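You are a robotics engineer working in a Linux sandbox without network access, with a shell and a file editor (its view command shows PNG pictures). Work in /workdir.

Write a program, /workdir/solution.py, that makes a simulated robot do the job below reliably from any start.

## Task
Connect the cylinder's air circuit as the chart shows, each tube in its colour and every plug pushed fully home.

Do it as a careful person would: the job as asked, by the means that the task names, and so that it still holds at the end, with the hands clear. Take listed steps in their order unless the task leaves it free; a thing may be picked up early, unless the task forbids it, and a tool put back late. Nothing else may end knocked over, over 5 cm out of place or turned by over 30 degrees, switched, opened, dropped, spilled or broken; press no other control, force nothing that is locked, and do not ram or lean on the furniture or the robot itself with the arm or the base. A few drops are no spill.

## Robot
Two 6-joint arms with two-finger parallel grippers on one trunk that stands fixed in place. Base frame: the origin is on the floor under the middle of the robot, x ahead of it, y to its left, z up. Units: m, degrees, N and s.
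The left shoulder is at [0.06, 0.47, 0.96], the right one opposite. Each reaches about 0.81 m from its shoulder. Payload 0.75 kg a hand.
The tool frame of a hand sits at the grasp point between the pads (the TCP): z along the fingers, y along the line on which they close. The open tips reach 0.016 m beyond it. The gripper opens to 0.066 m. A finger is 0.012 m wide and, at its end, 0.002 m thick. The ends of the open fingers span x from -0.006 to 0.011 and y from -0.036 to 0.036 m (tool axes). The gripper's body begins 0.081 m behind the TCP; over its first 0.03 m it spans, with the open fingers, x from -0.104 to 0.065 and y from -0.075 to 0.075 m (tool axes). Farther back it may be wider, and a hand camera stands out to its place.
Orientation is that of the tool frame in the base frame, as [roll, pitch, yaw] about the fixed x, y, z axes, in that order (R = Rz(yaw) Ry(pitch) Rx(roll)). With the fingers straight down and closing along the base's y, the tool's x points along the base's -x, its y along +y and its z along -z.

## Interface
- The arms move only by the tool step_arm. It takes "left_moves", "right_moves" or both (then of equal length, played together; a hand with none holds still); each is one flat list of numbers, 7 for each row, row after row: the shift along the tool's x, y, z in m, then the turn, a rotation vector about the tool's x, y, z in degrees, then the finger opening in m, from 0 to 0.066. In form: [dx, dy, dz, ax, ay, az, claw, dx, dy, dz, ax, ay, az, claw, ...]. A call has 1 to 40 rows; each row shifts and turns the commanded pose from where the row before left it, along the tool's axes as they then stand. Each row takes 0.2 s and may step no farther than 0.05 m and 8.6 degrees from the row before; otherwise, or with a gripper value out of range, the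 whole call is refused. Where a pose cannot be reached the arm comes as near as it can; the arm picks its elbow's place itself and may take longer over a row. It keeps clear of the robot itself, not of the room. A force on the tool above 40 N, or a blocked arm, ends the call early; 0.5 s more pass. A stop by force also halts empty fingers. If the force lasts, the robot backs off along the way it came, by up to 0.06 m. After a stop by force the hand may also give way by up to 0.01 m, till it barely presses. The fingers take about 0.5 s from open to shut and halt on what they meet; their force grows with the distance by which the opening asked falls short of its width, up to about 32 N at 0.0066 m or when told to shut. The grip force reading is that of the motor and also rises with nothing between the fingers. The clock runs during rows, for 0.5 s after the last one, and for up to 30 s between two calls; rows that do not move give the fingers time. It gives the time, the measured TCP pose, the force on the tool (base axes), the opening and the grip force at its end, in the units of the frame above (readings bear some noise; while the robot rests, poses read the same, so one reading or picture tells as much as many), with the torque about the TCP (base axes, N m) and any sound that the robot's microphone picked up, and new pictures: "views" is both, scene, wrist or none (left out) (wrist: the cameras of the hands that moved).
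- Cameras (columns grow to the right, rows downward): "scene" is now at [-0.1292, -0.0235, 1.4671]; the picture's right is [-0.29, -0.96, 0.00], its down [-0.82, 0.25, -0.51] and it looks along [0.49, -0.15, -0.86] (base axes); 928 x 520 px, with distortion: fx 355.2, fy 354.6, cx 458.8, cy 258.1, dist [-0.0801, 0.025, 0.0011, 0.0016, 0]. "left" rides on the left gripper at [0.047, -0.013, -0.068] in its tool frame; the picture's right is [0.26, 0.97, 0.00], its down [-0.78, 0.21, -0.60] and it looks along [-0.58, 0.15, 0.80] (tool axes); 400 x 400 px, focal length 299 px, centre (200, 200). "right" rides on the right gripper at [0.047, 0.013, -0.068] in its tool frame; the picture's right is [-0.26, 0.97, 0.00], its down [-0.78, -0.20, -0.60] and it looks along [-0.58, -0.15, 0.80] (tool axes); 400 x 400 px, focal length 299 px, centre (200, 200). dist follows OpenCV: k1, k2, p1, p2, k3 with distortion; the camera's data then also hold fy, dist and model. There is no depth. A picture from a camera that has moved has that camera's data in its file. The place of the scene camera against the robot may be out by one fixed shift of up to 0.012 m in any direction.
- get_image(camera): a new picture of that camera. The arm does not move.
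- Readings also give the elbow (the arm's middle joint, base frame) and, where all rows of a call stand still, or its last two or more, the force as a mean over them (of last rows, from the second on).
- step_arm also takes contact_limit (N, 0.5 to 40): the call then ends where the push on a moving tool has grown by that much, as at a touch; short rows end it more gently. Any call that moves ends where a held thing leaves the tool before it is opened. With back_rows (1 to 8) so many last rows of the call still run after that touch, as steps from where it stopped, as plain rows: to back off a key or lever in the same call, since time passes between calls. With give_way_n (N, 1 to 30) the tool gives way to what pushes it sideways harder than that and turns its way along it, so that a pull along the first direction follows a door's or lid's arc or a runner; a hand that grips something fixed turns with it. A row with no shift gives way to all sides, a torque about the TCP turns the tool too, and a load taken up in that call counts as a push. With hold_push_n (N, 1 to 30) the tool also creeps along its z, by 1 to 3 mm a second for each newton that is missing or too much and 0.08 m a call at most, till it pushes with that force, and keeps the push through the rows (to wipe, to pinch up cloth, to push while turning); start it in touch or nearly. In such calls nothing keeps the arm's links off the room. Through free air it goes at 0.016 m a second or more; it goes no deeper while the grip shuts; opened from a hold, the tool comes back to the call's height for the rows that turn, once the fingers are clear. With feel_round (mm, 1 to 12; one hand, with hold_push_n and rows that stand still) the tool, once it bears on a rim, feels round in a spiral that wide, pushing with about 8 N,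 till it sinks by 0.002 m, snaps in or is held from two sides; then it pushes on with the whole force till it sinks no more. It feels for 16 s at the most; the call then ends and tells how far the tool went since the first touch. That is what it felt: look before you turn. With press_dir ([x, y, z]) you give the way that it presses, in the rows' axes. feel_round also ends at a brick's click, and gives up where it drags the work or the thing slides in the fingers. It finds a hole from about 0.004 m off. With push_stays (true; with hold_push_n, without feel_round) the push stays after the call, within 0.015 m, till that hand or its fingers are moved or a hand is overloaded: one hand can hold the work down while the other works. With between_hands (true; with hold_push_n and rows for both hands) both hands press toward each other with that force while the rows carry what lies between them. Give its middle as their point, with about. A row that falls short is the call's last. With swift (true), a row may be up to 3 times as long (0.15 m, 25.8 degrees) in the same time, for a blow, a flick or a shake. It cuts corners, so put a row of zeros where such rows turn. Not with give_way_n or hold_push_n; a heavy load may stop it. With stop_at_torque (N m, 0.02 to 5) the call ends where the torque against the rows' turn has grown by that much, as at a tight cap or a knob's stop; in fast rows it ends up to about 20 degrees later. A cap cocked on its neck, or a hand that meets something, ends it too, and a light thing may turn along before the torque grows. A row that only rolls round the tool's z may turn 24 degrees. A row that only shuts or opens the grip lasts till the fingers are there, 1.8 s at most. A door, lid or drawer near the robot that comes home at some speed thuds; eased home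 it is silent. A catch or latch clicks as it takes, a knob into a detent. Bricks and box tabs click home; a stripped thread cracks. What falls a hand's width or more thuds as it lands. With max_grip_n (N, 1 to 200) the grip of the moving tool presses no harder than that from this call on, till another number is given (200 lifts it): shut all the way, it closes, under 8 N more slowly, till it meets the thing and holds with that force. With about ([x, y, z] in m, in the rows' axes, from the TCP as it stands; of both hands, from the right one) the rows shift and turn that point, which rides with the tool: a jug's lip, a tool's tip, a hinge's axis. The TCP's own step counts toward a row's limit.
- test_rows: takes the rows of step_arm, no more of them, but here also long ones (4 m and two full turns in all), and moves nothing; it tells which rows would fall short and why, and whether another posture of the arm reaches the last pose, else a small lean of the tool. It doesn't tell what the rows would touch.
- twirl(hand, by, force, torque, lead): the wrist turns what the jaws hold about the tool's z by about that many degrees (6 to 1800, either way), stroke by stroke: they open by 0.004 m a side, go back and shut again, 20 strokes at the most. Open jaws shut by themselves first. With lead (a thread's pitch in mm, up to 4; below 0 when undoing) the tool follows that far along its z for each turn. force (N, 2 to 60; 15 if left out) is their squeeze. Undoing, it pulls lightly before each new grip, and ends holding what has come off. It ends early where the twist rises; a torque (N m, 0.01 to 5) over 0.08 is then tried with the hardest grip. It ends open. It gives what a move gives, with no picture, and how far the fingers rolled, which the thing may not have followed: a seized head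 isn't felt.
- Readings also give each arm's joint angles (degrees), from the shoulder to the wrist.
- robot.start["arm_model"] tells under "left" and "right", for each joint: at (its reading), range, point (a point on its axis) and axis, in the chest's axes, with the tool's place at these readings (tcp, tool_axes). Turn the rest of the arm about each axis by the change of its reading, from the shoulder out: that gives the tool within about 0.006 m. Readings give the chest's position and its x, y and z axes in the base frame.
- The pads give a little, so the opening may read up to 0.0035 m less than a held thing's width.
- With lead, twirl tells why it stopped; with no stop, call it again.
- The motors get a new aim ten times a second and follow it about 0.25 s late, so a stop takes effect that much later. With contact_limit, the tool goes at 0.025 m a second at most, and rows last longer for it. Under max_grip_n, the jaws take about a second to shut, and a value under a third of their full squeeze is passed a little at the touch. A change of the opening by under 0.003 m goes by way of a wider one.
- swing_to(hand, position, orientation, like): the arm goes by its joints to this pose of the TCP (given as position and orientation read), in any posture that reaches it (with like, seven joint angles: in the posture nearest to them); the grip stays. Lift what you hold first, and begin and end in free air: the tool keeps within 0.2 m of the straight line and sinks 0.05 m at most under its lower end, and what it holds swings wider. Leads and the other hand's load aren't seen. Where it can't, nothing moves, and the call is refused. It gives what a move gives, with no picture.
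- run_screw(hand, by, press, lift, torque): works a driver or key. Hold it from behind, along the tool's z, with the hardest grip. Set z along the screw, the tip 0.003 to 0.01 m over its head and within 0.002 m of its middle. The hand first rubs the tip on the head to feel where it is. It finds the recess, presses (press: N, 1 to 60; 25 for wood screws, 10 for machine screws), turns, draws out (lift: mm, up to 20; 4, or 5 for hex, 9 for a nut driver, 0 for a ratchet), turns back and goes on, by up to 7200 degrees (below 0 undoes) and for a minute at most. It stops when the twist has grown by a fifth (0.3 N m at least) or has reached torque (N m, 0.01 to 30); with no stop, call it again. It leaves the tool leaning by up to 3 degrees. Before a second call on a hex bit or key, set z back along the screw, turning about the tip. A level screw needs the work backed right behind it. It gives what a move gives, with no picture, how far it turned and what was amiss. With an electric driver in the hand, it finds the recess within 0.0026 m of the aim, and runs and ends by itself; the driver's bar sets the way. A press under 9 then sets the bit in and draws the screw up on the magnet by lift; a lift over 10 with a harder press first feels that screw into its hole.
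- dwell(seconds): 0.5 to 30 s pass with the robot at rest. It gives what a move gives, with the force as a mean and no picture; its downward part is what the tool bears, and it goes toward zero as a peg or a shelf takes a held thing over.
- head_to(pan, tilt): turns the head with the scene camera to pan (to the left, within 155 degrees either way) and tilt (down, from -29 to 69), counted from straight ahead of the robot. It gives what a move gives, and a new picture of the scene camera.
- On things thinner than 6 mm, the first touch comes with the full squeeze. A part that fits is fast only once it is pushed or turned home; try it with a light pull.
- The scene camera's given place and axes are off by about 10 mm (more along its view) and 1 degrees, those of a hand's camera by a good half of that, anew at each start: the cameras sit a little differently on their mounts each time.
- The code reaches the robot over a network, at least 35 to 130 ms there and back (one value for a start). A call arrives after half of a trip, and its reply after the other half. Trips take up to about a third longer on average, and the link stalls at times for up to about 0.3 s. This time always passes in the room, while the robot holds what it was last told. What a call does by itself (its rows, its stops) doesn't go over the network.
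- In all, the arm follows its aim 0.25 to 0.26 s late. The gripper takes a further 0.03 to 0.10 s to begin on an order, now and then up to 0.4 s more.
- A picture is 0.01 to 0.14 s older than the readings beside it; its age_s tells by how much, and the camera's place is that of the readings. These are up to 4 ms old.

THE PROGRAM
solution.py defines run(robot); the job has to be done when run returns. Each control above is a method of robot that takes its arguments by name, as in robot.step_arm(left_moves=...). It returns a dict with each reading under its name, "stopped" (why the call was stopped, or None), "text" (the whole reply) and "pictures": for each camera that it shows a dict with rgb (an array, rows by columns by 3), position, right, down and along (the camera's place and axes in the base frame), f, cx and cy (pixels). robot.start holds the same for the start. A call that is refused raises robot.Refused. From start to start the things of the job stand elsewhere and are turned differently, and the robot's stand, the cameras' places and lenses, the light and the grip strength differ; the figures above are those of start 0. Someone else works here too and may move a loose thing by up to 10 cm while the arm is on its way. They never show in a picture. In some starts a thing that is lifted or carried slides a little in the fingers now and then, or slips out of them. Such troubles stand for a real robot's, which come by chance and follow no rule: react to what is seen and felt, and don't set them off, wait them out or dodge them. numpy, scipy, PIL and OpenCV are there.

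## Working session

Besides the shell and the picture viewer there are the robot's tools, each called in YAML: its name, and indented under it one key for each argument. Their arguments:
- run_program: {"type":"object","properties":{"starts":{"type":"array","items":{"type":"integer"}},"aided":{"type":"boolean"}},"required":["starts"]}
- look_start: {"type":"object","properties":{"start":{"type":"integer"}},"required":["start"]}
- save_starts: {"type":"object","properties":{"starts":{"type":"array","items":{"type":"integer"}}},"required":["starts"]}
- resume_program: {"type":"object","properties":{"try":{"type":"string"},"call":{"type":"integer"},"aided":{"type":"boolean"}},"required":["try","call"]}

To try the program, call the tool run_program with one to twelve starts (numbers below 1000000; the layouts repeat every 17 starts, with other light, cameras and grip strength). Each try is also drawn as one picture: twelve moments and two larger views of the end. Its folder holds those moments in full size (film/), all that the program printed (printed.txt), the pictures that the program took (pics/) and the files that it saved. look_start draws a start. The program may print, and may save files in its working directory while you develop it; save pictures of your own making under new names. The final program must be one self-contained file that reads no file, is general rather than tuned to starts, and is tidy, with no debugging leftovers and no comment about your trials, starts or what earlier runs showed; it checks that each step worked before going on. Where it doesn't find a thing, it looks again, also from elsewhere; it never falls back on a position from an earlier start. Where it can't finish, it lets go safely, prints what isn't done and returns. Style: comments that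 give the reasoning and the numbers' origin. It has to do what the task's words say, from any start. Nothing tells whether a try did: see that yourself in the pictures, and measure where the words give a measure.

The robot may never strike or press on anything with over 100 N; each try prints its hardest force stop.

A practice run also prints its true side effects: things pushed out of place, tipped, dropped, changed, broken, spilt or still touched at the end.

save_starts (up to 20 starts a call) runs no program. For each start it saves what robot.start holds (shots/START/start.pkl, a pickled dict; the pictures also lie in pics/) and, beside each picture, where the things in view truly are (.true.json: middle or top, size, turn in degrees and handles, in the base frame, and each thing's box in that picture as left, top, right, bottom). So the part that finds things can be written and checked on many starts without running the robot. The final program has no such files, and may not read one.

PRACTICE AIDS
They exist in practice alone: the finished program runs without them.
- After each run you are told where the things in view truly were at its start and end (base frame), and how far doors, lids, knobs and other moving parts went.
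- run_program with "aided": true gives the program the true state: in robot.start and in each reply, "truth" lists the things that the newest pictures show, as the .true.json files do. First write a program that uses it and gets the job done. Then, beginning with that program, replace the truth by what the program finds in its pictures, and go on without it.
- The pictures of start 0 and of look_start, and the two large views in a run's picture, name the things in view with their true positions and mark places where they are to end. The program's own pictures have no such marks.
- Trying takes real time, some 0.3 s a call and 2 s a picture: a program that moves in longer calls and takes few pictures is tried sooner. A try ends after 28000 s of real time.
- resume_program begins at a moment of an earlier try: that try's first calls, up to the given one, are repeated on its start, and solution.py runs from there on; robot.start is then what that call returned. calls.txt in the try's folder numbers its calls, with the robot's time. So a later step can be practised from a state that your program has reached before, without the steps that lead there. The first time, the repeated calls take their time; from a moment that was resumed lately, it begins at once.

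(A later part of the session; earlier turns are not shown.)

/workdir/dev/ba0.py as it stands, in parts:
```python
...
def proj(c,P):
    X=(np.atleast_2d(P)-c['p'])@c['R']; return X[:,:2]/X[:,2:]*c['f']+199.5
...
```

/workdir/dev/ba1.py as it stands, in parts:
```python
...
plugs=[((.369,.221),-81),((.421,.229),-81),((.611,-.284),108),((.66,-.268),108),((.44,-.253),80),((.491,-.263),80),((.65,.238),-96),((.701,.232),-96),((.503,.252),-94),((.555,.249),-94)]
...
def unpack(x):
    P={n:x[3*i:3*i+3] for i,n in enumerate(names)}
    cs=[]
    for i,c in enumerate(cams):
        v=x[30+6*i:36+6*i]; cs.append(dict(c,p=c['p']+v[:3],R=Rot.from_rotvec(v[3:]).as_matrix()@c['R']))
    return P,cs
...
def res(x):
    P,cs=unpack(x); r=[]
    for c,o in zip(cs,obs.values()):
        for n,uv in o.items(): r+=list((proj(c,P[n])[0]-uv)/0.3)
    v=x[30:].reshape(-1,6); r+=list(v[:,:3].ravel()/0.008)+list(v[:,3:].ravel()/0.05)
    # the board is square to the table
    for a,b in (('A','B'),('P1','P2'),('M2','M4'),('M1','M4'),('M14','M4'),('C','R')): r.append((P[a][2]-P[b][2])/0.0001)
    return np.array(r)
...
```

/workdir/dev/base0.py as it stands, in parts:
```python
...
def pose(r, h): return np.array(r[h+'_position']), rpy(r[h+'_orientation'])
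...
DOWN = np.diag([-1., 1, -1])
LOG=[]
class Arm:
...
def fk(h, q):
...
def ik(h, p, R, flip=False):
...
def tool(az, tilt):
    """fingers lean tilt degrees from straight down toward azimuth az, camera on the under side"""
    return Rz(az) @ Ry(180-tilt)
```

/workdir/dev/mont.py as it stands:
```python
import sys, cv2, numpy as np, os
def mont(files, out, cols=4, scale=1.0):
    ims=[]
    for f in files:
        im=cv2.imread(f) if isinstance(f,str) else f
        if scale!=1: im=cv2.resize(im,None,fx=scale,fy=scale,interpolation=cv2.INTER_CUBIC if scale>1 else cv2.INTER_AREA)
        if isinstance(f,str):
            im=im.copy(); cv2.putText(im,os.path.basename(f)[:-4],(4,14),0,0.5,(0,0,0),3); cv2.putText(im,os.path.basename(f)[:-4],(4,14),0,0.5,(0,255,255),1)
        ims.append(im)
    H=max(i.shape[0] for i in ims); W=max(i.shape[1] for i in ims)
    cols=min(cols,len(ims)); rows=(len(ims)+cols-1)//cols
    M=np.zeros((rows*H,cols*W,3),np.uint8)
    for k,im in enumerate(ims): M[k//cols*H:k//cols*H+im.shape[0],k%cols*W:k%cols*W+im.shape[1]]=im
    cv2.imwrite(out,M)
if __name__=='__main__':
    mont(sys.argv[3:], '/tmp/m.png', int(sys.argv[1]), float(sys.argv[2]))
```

View /tmp/m.png

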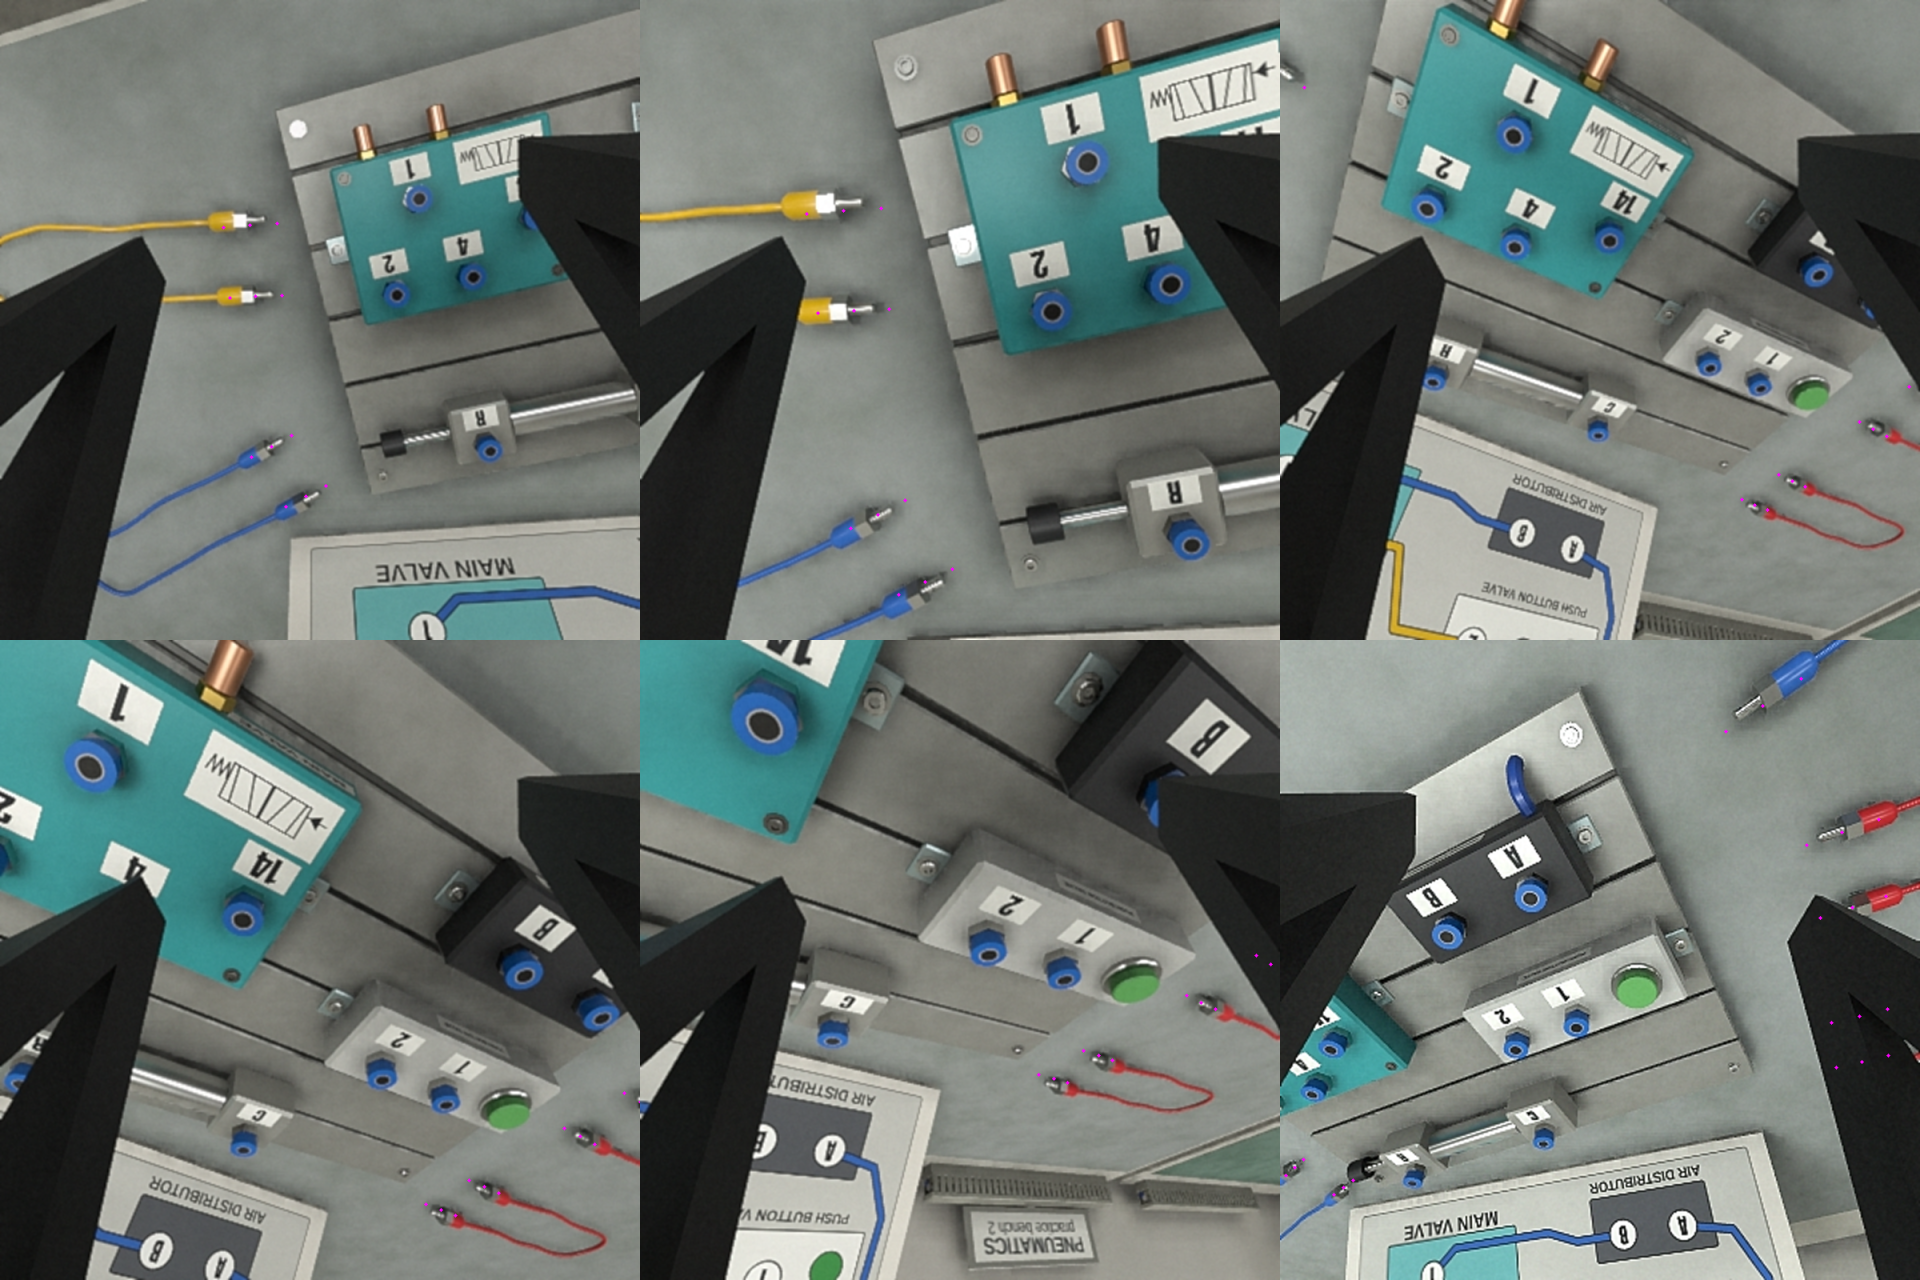

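```bash
cd /workdir; cat >> dev/ba1.py <<'EOF'
anch=[(0,4,(234/1.6,221/1.6)),(0,5,(242/1.6,296/1.6)),(0,2,(260/1.6,453/1.6)),(0,3,(297/1.6,503/1.6)),(1,4,((817-640)/1.6,204/1.6)),(1,5,((830-640)/1.6,310/1.6)),(1,2,((857-640)/1.6,526/1.6)),(1,3,((915-640)/1.6,594/1.6)),(7,1,((1778-1280)/1.6,(687-640)/1.6)),(7,8,((1862-1280)/1.6,(820-640)/1.6))]
def res2(x):
    P,cs=unpack(x); r=list(res(x))
    for ci,pi,uv in anch: r+=list((proj(cs[ci],[*plugs[pi][0],.7465])[0]-np.array(uv)+0.2)/1.2)
    for n in ('A','P1','C'): r.append((P[n][2]-P['M14'][2])/0.0005)
    return np.array(r)
s=least_squares(res2,s.x); P,cs=unpack(s.x)
print(np.sqrt(np.mean(s.fun**2)), s.fun[-23:].round(1))
for n in names: print(n,(P[n]*1000).round(1),((P[n]-P['M14'])*1000).round(1).tolist())
v=s.x[30:].reshape(-1,6)
for k,a in zip(obs,v): print(k,(a[:3]*1000).round(1),np.degrees(a[3:]).round(1))
EOF
python3 dev/ba1.py | tail -22
```

```text
0.5430175474599265 [ 0.7  0.1  0.  -0.  -0.2 -0.6 -0.6  0.   1.2  0.8  0.6  0.8  1.2 -0.3
 -2.6  0.1  0.2 -0.7 -1.   0.5 -0.4  0.1  0.3]
M1 [ 454.3 -137.   796.5] [-25.4, -63.2, -0.0]
M2 [ 505.4 -160.5  796.5] [25.7, -86.8, 0.0]
M4 [ 505.5 -115.2  796.5] [25.8, -41.4, -0.0]
M14 [479.7 -73.7 796.5] [0.0, 0.0, 0.0]
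R [ 618.3 -123.9  796.6] [138.6, -50.1, 0.1]
C [618.   -5.2 796.6] [138.3, 68.6, 0.1]
P2 [528.9  27.  796.5] [49.2, 100.8, 0.0]
P1 [529.   68.5 796.5] [49.3, 142.2, 0.0]
B [445.   38.6 796.3] [-34.7, 112.4, -0.2]
A [445.   88.1 796.3] [-34.7, 161.8, -0.2]
002_start0/pics/005_right [ 1.7 -3.9 -4.4] [ 3.1 -2.2 -0.2]
002_start0/pics/006_right [ 1.4 -4.8 -9.8] [ 2.9 -0.9 -0.6]
002_start0/pics/009_right [  2.4  -2.3 -18.4] [ 0.3  2.  -0.4]
002_start0/pics/016_right [ 7.7 -1.2 -1.9] [ 2.1 -0.1 -0.5]
003_start0/pics/004_right [ 7.3  5.5 -4.3] [ 2.1  0.3 -0.3]
003_start0/pics/005_right [ 7.   6.  -3.3] [ 2.1  0.3 -0.5]
003_start0/pics/006_right [ 7.3  5.6 -0.7] [ 2.2  0.1 -0.4]
003_start0/pics/018_left [  7.9  -7.2 -10.6] [-1.1  1.7  1.5]
003_start0/pics/019_left [ 7.6 -7.4 -8.6] [-0.8  1.8  1.8]
003_start0/pics/020_left [ 9.8 -8.9 -5.1] [-0.7  1.9  1.9]
```

```bash
cd /workdir; cat >> dev/base0.py <<'EOF'
SH={'left':np.array([0.06,0.47,0.96]),'right':np.array([0.06,-0.47,0.96])}
def azi(h,p): return np.degrees(np.arctan2(p[1]-SH[h][1],p[0]-SH[h][0]))
def unit(az): return np.array([np.cos(np.radians(az)),np.sin(np.radians(az)),0])
def place(h,p,q):
    q=q.copy()
    for _ in range(20):
        P=fk(h,q)[0]
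        if np.linalg.norm(p-P)<1e-6: break
        J=np.array([(fk(h,q+0.01*np.eye(7)[j])[0]-P)/0.01 for j in (0,1,3)]).T
        q[[0,1,3]]+=np.clip(np.linalg.solve(J,p-P),-10,10)
    return q
def chain(poses,gap):
    out=[]
    for (p,R),(p1,R1) in zip(poses,poses[1:]):
        out.append([*(R.T@(p1-p)),*np.degrees(Rot.from_matrix(R.T@R1).as_rotvec()),gap])
    return out
class JArm(Arm):
    def __init__(s,robot,h):
        Arm.__init__(s,robot,h); s.q=ik(h,s.p,s.R); s.r=robot.start
    def send(s,poses,tag='',views=None,quiet=False,**kw):
        rows=chain([(s.p,s.R)]+poses,s.gap); t=time.time()
        while rows:
            part, rows = rows[:40], rows[40:]
            a = {s.h+'_moves': [float(x) for r in part for x in r]}
            if views and not rows: a['views'] = views
            r = s.robot.step_arm(**a, **kw)
        s.p,s.R=poses[-1]; s.r=r
        mp,mR=pose(r,s.h)
        if not quiet: print(tag,s.h[0],'cmd',s.p.round(4),'err',((mp-s.p)*1000).round(1),'dq',(np.array(r[s.h+'_joint angles'])-s.q).round(1)[[0,1,3,4,5,6]],'F',r[s.h+'_force'],'gap',r[s.h+'_finger_gap'],r['stopped'] or '','t',r['t'],'real %.1f'%(time.time()-t),s.q.round(0)[[0,1,3,4,5,6]])
        LOG.append((tag,s.h,s.q.copy(),s.p,s.R,{k:v for k,v in r.items()}))
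        return r
    def branch(s,p,R):
        c=[ik(s.h,p,R,f) for f in (0,1)]
        c=[q for q in c if abs(q[4])<170 and abs(q[6])<172 and -100<q[5]<122]
        return min(c,key=lambda q:np.abs(q-s.q).sum()+abs(q[4]))
    def travel(s,p,R,gap=None,**kw):
        if gap is not None: s.gap=gap
        p=np.array(p,float); q1=s.branch(p,R); q=s.q.copy(); q0=q.copy()
        n=int(max(1,np.ceil(np.linalg.norm(p-s.p)/0.025),np.ceil(np.abs(q1-q0)[4:].sum()/6)))
        poses=[]
        for i in range(1,n+1):
            q[4:]=q0[4:]+(q1-q0)[4:]*i/n
            q=place(s.h,s.p+(p-s.p)*i/n,q); poses.append(fk(s.h,q)[:2])
        s.q=q
        return s.send(poses,**kw)
    def line(s,p,R=None,gap=None,step=0.01,still=0,**kw):
        if gap is not None: s.gap=gap
        R=s.R if R is None else R; p=np.array(p,float)
        rv=Rot.from_matrix(s.R.T@R).as_rotvec()
        n=int(max(1,np.ceil(np.linalg.norm(p-s.p)/step-1e-9),np.ceil(np.degrees(np.linalg.norm(rv))/6)))
        s.q=s.branch(p,R)
        return s.send([(s.p+(p-s.p)*i/n,s.R@Rot.from_rotvec(rv*i/n).as_matrix()) for i in range(1,n+1)]+[(p,R)]*still,**kw)
def near(r,name,p):
    c=[t for t in r['truth'] if t['name']==name]
    return min(c,key=lambda t:np.linalg.norm(np.array(t['centre'])-p)) if c else None
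def show(r,col):
    print('    ',[(t['centre'],t.get('yaw'),t.get('tilt'),t.get('foot_top_z')) for t in r['truth'] if t['name']==col+' tube plug'])
EOF
cat dev/base0.py > solution.py; cat >> solution.py <<'EOF'
def run(robot):
    L, R = JArm(robot,'left'), JArm(robot,'right')
    L.travel([0.3,0.45,1.05], DOWN)
    r = robot.head_to(pan=-5, tilt=48)
    az=80; d=unit(az); T=tool(az+180,-32)
    g=np.array([0.44,-0.253,0.746])-0.008*d-T[:,2]*0.009
    R.travel(g+[0,0,0.12],T)
    R.line(g+[0,0,0.05],views='both',step=0.02)
    R.line(g+[0,0,0.015],views='wrist',gap=0.035)
    for dz in (0.005,0.0,-0.004):
        R.line(g+[0,0,dz],views='wrist',step=0.004)
    r=R.line(R.p,gap=0.0,views='both')
    r=R.line(R.p+[0,0,0.06],views='both'); show(r,'yellow')
    r=R.line(R.p+[0,0,0.07],views='both'); show(r,'yellow')
    port=np.array([0.480,-0.074,0.7965])
    T=tool(azi('right',port),58)
    top=port+[0,0,0.07]-T[:,2]*0.009
    r=R.travel(top,T,views='both'); show(r,'yellow')
    L.travel([0.44,0.06,0.87], tool(-65,30),views='wrist')
    r=R.line(top-[0,0,0.025],views='both',step=0.005); show(r,'yellow')
    for i in range(6):
        t=near(r,'yellow tube plug',port); e=port+[0,0,0.0235]-t['centre']
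        print('e',e*1000)
        r=R.line(R.p+e*[1,1,0.7],views='wrist',step=0.003); show(r,'yellow')
    robot.get_image(camera='left')
    for i in range(10):
        r=R.line(R.p-[0,0,0.004],views='wrist',step=0.002); show(r,'yellow'); print([l for l in r['text'].split('\n') if not l.startswith(('left','right','chest','head','t:'))])
        if i%2: robot.get_image(camera='left')
        if r['right_force'][2]>25: break
    pickle.dump(LOG, open('log.pkl','wb'))
EOF
```

```text
(no output)
```

run_program:
  starts: [0]
  aided: true

```text
start 0: the program ran to its end; ended at 49 s after 36 calls; force stops 0; side effects: pn yellow tube2 a is still touched; picture: runs/004_start0/film.png
truly, at the start (base frame, m): blue air tube middle [0.377, 0.332, 0.743]; blue tube plug middle [0.369, 0.221, 0.746], turned 9.0 degrees; blue tube plug middle [0.421, 0.229, 0.746], turned 9.0 degrees; blue air tube middle [0.67, -0.38, 0.743]; blue tube plug middle [0.611, -0.284, 0.746], turned 18.0 degrees; blue tube plug middle [0.66, -0.268, 0.746], turned 18.0 degrees; yellow air tube middle [0.446, -0.365, 0.743]; yellow tube plug middle [0.44, -0.253, 0.746], turned -10.0 degrees; yellow tube plug middle [0.491, -0.263, 0.746], turned -10.0 degrees; red air tube middle [0.687, 0.343, 0.743]; red tube plug middle [0.65, 0.238, 0.746], turned -6.0 degrees; red tube plug middle [0.701, 0.232, 0.746], turned -6.0 degrees; red air tube middle [0.535, 0.359, 0.743]; red tube plug middle [0.503, 0.252, 0.746], turned -4.0 degrees; red tube plug middle [0.555, 0.249, 0.746], turned -4.0 degrees; hand wheel middle [0.46, 0.885, 0.747], turned -90.0 degrees
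truly, at the end (base frame, m): blue air tube middle [0.377, 0.332, 0.743]; blue tube plug middle [0.369, 0.221, 0.746], turned 9.0 degrees; blue tube plug middle [0.421, 0.229, 0.746], turned 9.0 degrees; blue air tube middle [0.67, -0.38, 0.743]; blue tube plug middle [0.611, -0.284, 0.746], turned 18.0 degrees; blue tube plug middle [0.66, -0.268, 0.746], turned 18.0 degrees; yellow air tube middle [0.557, -0.118, 0.801]; yellow tube plug middle [0.484, -0.071, 0.803], turned 50.0 degrees; red air tube middle [0.687, 0.343, 0.743]; red tube plug middle [0.65, 0.238, 0.746], turned -6.0 degrees; red air tube middle [0.535, 0.359, 0.743]; red tube plug middle [0.503, 0.252, 0.746], turned -4.0 degrees; red tube plug middle [0.555, 0.249, 0.746], turned -4.0 degrees; circuit chart middle [0.814, -0.087, 0.873], turned -98.0 degrees
 err [ 1.1 -0.4  3.7] dq [-0.1 -0.5 -0.1 -0.3  0.7  0.7] F [-1.8, -1.2, 1.3] gap 0.0135  t 41.0 real 1.1 [ 44.  37. 108.   1. -22.  -1.]
     [([0.481, -0.073, 0.813], 67.0, 2, [0.793, 0.833]), ([0.494, -0.23, 0.749], -16.0, 69, [0.733, 0.765])]
[]
 r cmd [ 0.4734 -0.0752  0.8112] err [ 1.3 -0.7  5. ] dq [-0.1 -0.6 -0.  -0.2  0.6  0.6] F [-3.0, -4.9, 3.6] gap 0.0135  t 42.1 real 1.1 [ 44.  37. 108.   1. -23.  -1.]
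     [([0.481, -0.074, 0.81], 67.0, 2, [0.79, 0.83]), ([0.494, -0.23, 0.749], -14.0, 69, [0.733, 0.766])]
[]
 r cmd [ 0.4734 -0.0752  0.8072] err [ 2.  -0.3  8.6] dq [-0.1 -1.  -0.   0.   0.5  0.3] F [-3.8, -6.6, 7.1] gap 0.0135  t 43.1 real 1.1 [ 44.  38. 107.   1. -23.  -1.]
     [([0.481, -0.073, 0.81], 66.0, 1, [0.79, 0.83]), ([0.494, -0.23, 0.749], -13.0, 69, [0.733, 0.766])]
[]
 r cmd [ 0.4734 -0.0752  0.8032] err [ 2.  -0.8  7.8] dq [-0.2 -0.9  0.1  0.   0.5  0.3] F [-2.5, -4.7, 5.3] gap 0.0135  t 44.2 real 1.6 [ 44.  39. 107.   1. -24.  -1.]
     [([0.481, -0.074, 0.805], 66.0, 2, [0.786, 0.825]), ([0.494, -0.23, 0.749], -13.0, 69, [0.733, 0.766])]
[]
 r cmd [ 0.4734 -0.0752  0.7992] err [ 3.1  0.  10.5] dq [-0.2 -1.1 -0.1  0.   0.5  0.3] F [-7.8, -9.3, 9.4] gap 0.0135  t 45.2 real 1.3 [ 44.  39. 107.   1. -24.  -1.]
     [([0.483, -0.073, 0.804], 66.0, 6, [0.784, 0.824]), ([0.494, -0.23, 0.749], -13.0, 69, [0.733, 0.766])]
[]
 r cmd [ 0.4734 -0.0752  0.7952] err [ 3.7  0.6 13.9] dq [-0.2 -1.5 -0.   0.1  0.3  0.3] F [-8.6, -10.0, 12.4] gap 0.0135  t 46.3 real 1.3 [ 44.  40. 107.   1. -25.  -1.]
     [([0.483, -0.072, 0.804], 66.0, 8, [0.783, 0.824]), ([0.494, -0.23, 0.749], -8.0, 69, [0.733, 0.765])]
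[]
 r cmd [ 0.4734 -0.0752  0.7912] err [ 4.6  1.7 17.2] dq [-0.2 -1.7 -0.1  0.1  0.2  0.2] F [-12.3, -12.4, 16.0] gap 0.0135  t 47.3 real 1.2 [ 44.  40. 107.   1. -25.  -1.]
     [([0.484, -0.072, 0.803], 64.0, 12, [0.782, 0.824]), ([0.495, -0.23, 0.749], -6.0, 69, [0.733, 0.765])]
[]
 r cmd [ 0.4734 -0.0752  0.7872] err [ 4.8  2.2 20.8] dq [-0.1 -2.2  0.1  0.1  0.3  0.2] F [-13.1, -13.2, 17.7] gap 0.0132  t 48.3 real 1.2 [ 44.  41. 107.   1. -26.  -1.]
     [([0.484, -0.071, 0.803], 60.0, 13, [0.782, 0.824]), ([0.495, -0.23, 0.749], -6.0, 69, [0.733, 0.765])]
[]
 r cmd [ 0.4734 -0.0752  0.7832] err [ 5.8  3.2 23.9] dq [-0.1 -2.4  0.1  0.   0.1  0.2] F [-12.6, -13.8, 20.3] gap 0.013  t 49.3 real 1.6 [ 44.  42. 107.   1. -26.  -1.]
     [([0.484, -0.071, 0.803], 53.0, 14, [0.782, 0.824]), ([0.495, -0.23, 0.749], -6.0, 69, [0.733, 0.765])]
[]
```

```bash
cd /workdir; cut -c1-230 runs/004_start0/printed.txt | head -48; ls runs/004_start0/pics | grep png | tr '\n' ' '; python3 dev/mont.py 5 1 $(ls runs/004_start0/pics/*png | grep -v 'scene\|000_' | sed -n '1p;2p;5,11p;17,21p;23p;24p;26p;27p;32p;33p'); python3 - <<'EOF'
import sys,glob; sys.path.insert(0,'/workdir/dev')
from mont import *
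mont([cv2.imread(f)[120:370,300:670] for f in sorted(glob.glob('/workdir/runs/004_start0/pics/*scene.png'))[2:]],'/tmp/m2.png',3,1.8)
EOF
```

```text
 l cmd [0.3  0.45 1.05] err [-0.1 -0.  -6.3] dq [ 0.6  0.9  0.4 -0.7 -0.1  0.4] F [0.2, -0.4, -1.9] gap 0.0659  t 3.0 real 1.0 [  5. -22. 114.   0.  88.   5.]
 r cmd [ 0.4378 -0.2656  0.8736] err [2.1 3.6 6.8] dq [ 0.1 -0.2 -0.9  0.4  0.8 -0.8] F [0.8, 0.0, 1.2] gap 0.0659  t 9.1 real 1.6 [ 16.  16. 113.  43.  45.  86.]
 r cmd [ 0.4378 -0.2656  0.8036] err [3.9 3.1 6.4] dq [-0.1 -0.2 -0.8  0.4  0.8 -0.3] F [0.5, -0.5, 1.3] gap 0.0659  t 10.4 real 1.6 [ 16.  25. 115.  53.  37.  73.]
 r cmd [ 0.4378 -0.2656  0.7686] err [1.8 2.7 5.5] dq [ 0.  -0.4 -0.6 -0.4  1.1  0.5] F [-0.8, -0.2, 1.6] gap 0.0351  t 11.8 real 0.8 [ 16.  31. 115.  59.  34.  65.]
 r cmd [ 0.4378 -0.2656  0.7586] err [0.9 3.3 5.1] dq [ 0.1 -0.4 -0.5 -0.3  0.9  0.7] F [-0.7, -2.0, 2.0] gap 0.0351  t 13.0 real 0.7 [ 16.  32. 115.  61.  33.  63.]
 r cmd [ 0.4378 -0.2656  0.7536] err [-0.4  3.1  3.5] dq [ 0.1 -0.2 -0.5 -0.4  1.   0.7] F [-2.6, -1.4, 2.1] gap 0.0351  t 14.0 real 0.6 [ 16.  33. 115.  62.  33.  62.]
 r cmd [ 0.4378 -0.2656  0.7496] err [0.  3.2 5.1] dq [ 0.1 -0.4 -0.4 -0.4  1.   0.5] F [-3.2, -3.2, 6.2] gap 0.0351  t 14.8 real 0.6 [ 16.  34. 115.  63.  32.  61.]
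 r cmd [ 0.4378 -0.2656  0.7496] err [2.2 4.2 5.3] dq [ 0.2 -0.3 -0.3  1.   0.5 -0.4] F [0.6, 0.6, 3.9] gap 0.0135  t 15.9 real 1.9 [ 16.  34. 115.  63.  32.  61.]
 r cmd [ 0.4378 -0.2656  0.8096] err [-2.2  2.5 -7. ] dq [ 0.1  1.4 -0.6  0.5  0.6 -0.2] F [1.6, 1.2, -2.9] gap 0.0135  t 17.7 real 2.8 [ 16.  25. 115.  52.  37.  74.]
     [([0.44, -0.255, 0.797], -11.0, 90, [0.788, 0.807]), ([0.49, -0.262, 0.747], -11.0, 90, [0.737, 0.756])]
 r cmd [ 0.4378 -0.2656  0.8796] err [ -5.3   0.9 -10.9] dq [ 0.1  1.5  0.3  0.8  0.2 -0.7] F [-0.5, 1.0, -3.4] gap 0.0135  t 19.7 real 3.5 [ 16.  15. 113.  42.  45.  87.]
     [([0.437, -0.255, 0.864], -10.0, 90, [0.855, 0.874]), ([0.485, -0.252, 0.747], 164.0, 90, [0.737, 0.756])]
 r cmd [ 0.4744 -0.0792  0.8713] err [-1.1 -2.1  1.1] dq [-0.1 -0.5  0.3 -0.4  0.7  0.8] F [-2.4, -3.3, 1.0] gap 0.0135  t 26.8 real 8.8 [ 43.  28. 109.   0. -15.   0.]
     [([0.479, -0.079, 0.867], 67.0, 2, [0.847, 0.886]), ([0.493, -0.229, 0.749], -25.0, 70, [0.733, 0.765])]
 l cmd [0.44 0.06 0.87] err [-1.5  8.  -7.8] dq [-0.2  0.3  0.7 -1.8  0.5  1.2] F [-3.2, 3.0, 1.2] gap 0.0659  t 31.2 real 3.5 [ 43.  30.  89.  19.  34. -35.]
 r cmd [ 0.4744 -0.0792  0.8463] err [-0.1  0.   4.8] dq [-0.  -0.6 -0.  -0.3  0.7  0.6] F [-1.0, -1.3, 2.1] gap 0.0135  t 33.0 real 2.8 [ 43.  32. 109.   0. -18.  -0.]
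     [([0.48, -0.077, 0.845], 67.0, 2, [0.825, 0.865]), ([0.493, -0.229, 0.749], -25.0, 69, [0.734, 0.765])]
e [  0.   3. -25.]
 r cmd [ 0.4744 -0.0762  0.8288] err [-0.7 -1.6  2.5] dq [-0.1 -0.5  0.3 -0.3  0.6  0.6] F [-2.1, -3.2, 1.7] gap 0.0135  t 34.8 real 2.3 [ 44.  35. 108.   1. -21.  -1.]
     [([0.48, -0.076, 0.825], 67.0, 2, [0.806, 0.845]), ([0.493, -0.229, 0.749], -20.0, 69, [0.733, 0.765])]
e [ 0.  2. -5.]
 r cmd [ 0.4744 -0.0742  0.8253] err [-0.3 -2.4  2.4] dq [-0.2 -0.6  0.3 -0.4  0.6  0.8] F [-1.9, -3.3, 1.7] gap 0.0135  t 35.8 real 1.3 [ 44.  35. 107.   1. -21.  -1.]
     [([0.48, -0.074, 0.822], 67.0, 2, [0.802, 0.842]), ([0.494, -0.229, 0.749], -19.0, 69, [0.733, 0.765])]
e [ 0.  0. -2.]
 r cmd [ 0.4744 -0.0742  0.8239] err [-0.1 -2.   2.3] dq [-0.2 -0.5  0.2 -0.4  0.7  0.8] F [-1.6, -3.3, 1.5] gap 0.0135  t 36.6 real 0.9 [ 44.  36. 107.   1. -21.  -1.]
     [([0.48, -0.074, 0.82], 67.0, 2, [0.8, 0.84]), ([0.494, -0.229, 0.749], -19.0, 69, [0.733, 0.765])]
e [0. 0. 0.]
 r cmd [ 0.4744 -0.0742  0.8239] err [ 0.1 -1.8  2.4] dq [-0.2 -0.5  0.1 -0.4  0.6  0.8] F [-2.6, -2.3, 2.6] gap 0.0135  t 37.4 real 0.8 [ 44.  36. 107.   1. -21.  -1.]
     [([0.48, -0.074, 0.82], 67.0, 2, [0.801, 0.84]), ([0.494, -0.229, 0.749], -19.0, 69, [0.733, 0.765])]
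e [0. 0. 0.]
 r cmd [ 0.4744 -0.0742  0.8239] err [ 0.2 -1.5  2.6] dq [-0.2 -0.4  0.1 -0.4  0.6  0.8] F [-1.7, -3.0, 1.5] gap 0.0135  t 38.2 real 0.8 [ 44.  36. 107.   1. -21.  -1.]
     [([0.481, -0.073, 0.821], 67.0, 2, [0.801, 0.84]), ([0.494, -0.229, 0.749], -19.0, 69, [0.733, 0.765])]
e [-1. -1. -1.]
 r cmd [ 0.4734 -0.0752  0.8232] err [ 1.6 -0.4  3.8] dq [-0.1 -0.4 -0.2 -0.4  0.7  0.7] F [-1.3, -1.7, 1.4] gap 0.0135  t 39.0 real 1.1 [ 44.  35. 108.   1. -21.  -1.]
     [([0.481, -0.073, 0.821], 67.0, 2, [0.801, 0.841]), ([0.494, -0.229, 0.749], -19.0, 69, [0.733, 0.765])]
 r cmd [ 0.4734 -0.0752  0.8192] err [ 1.2 -0.6  3.7] dq [-0.1 -0.5 -0.2 -0.4  0.8  0.7] F [-2.3, -2.6, 2.2] gap 0.0135  t 40.0 real 1.1 [ 44.  36. 108.   1. -22.  -1.]
     [([0.481, -0.073, 0.817], 67.0, 2, [0.797, 0.837]), ([0.494, -0.229, 0.749], -18.0, 69, [0.733, 0.765])]
[]
 r cmd [ 0.4734 -0.0752  0.8152] err [ 1.1 -0.4  3.7] dq [-0.1 -0.5 -0.1 -0.3  0.7  0.7] F [-1.8, -1.2, 1.3] gap 0.0135  t 41.0 real 1.1 [ 44.  37. 108.   1. -22.  -1.]
     [([0.481, -0.073, 0.813], 67.0, 2, [0.793, 0.833]), ([0.494, -0.23, 0.749], -16.0, 69, [0.733, 0.765])]
[]
 r cmd [ 0.4734 -0.0752  0.8112] err [ 1.3 -0.7  5. ] dq [-0.1 -0.6 -0.  -0.2  0.6  0.6] F [-3.0, -4.9, 3.6] gap 0.0135  t 42.1 real 1.1 [ 44.  37. 108.   1. -23.  -1.]
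     [([0.481, -0.074, 0.81], 67.0, 2, [0.79, 0.83]), ([0.494, -0.23, 0.749], -14.0, 69, [0.733, 0.766])]
[]
 r cmd [ 0.4734 -0.0752  0.8072] err [ 2.  -0.3  8.6] dq [-0.1 -1.  -0.   0.   0.5  0.3] F [-3.8, -6.6, 7.1] gap 0.0135  t 43.1 real 1.1 [ 44.  38. 107.   1. -23.  -1.]
     [([0.481, -0.073, 0.81], 66.0, 1, [0.79, 0.83]), ([0.494, -0.23, 0.749], -13.0, 69, [0.733, 0.766])]
[]
 r cmd [ 0.4734 -0.0752  0.8032] err [ 2.  -0.8  7.8] dq [-0.2 -0.9  0.1  0.   0.5  0.3] F [-2.5, -4.7, 5.3] gap 0.0135  t 44.2 real 1.6 [ 44.  39. 107.   1. -24.  -1.]
000_left.png 000_right.png 000_scene.png 002_scene.png 004_right.png 004_scene.png 005_right.png 006_right.png 007_right.png 008_right.png 009_right.png 009_scene.png 010_right.png 010_scene.png 011_right.png 011_scene.png 012_right.png 012_scene.png 013_left.png 014_right.png 014_scene.png 015_right.png 016_right.png 017_right.png 018_right.png 019_right.png 021_right.png 022_left.png 023_right.png 024_right.png 025_left.png 026_right.png 027_right.png 028_left.png 030_right.png 031_right.png 032_left.png 033_right.png 034_right.png 035_left.png 036_right.png 038_right.png 039_left.png 
```

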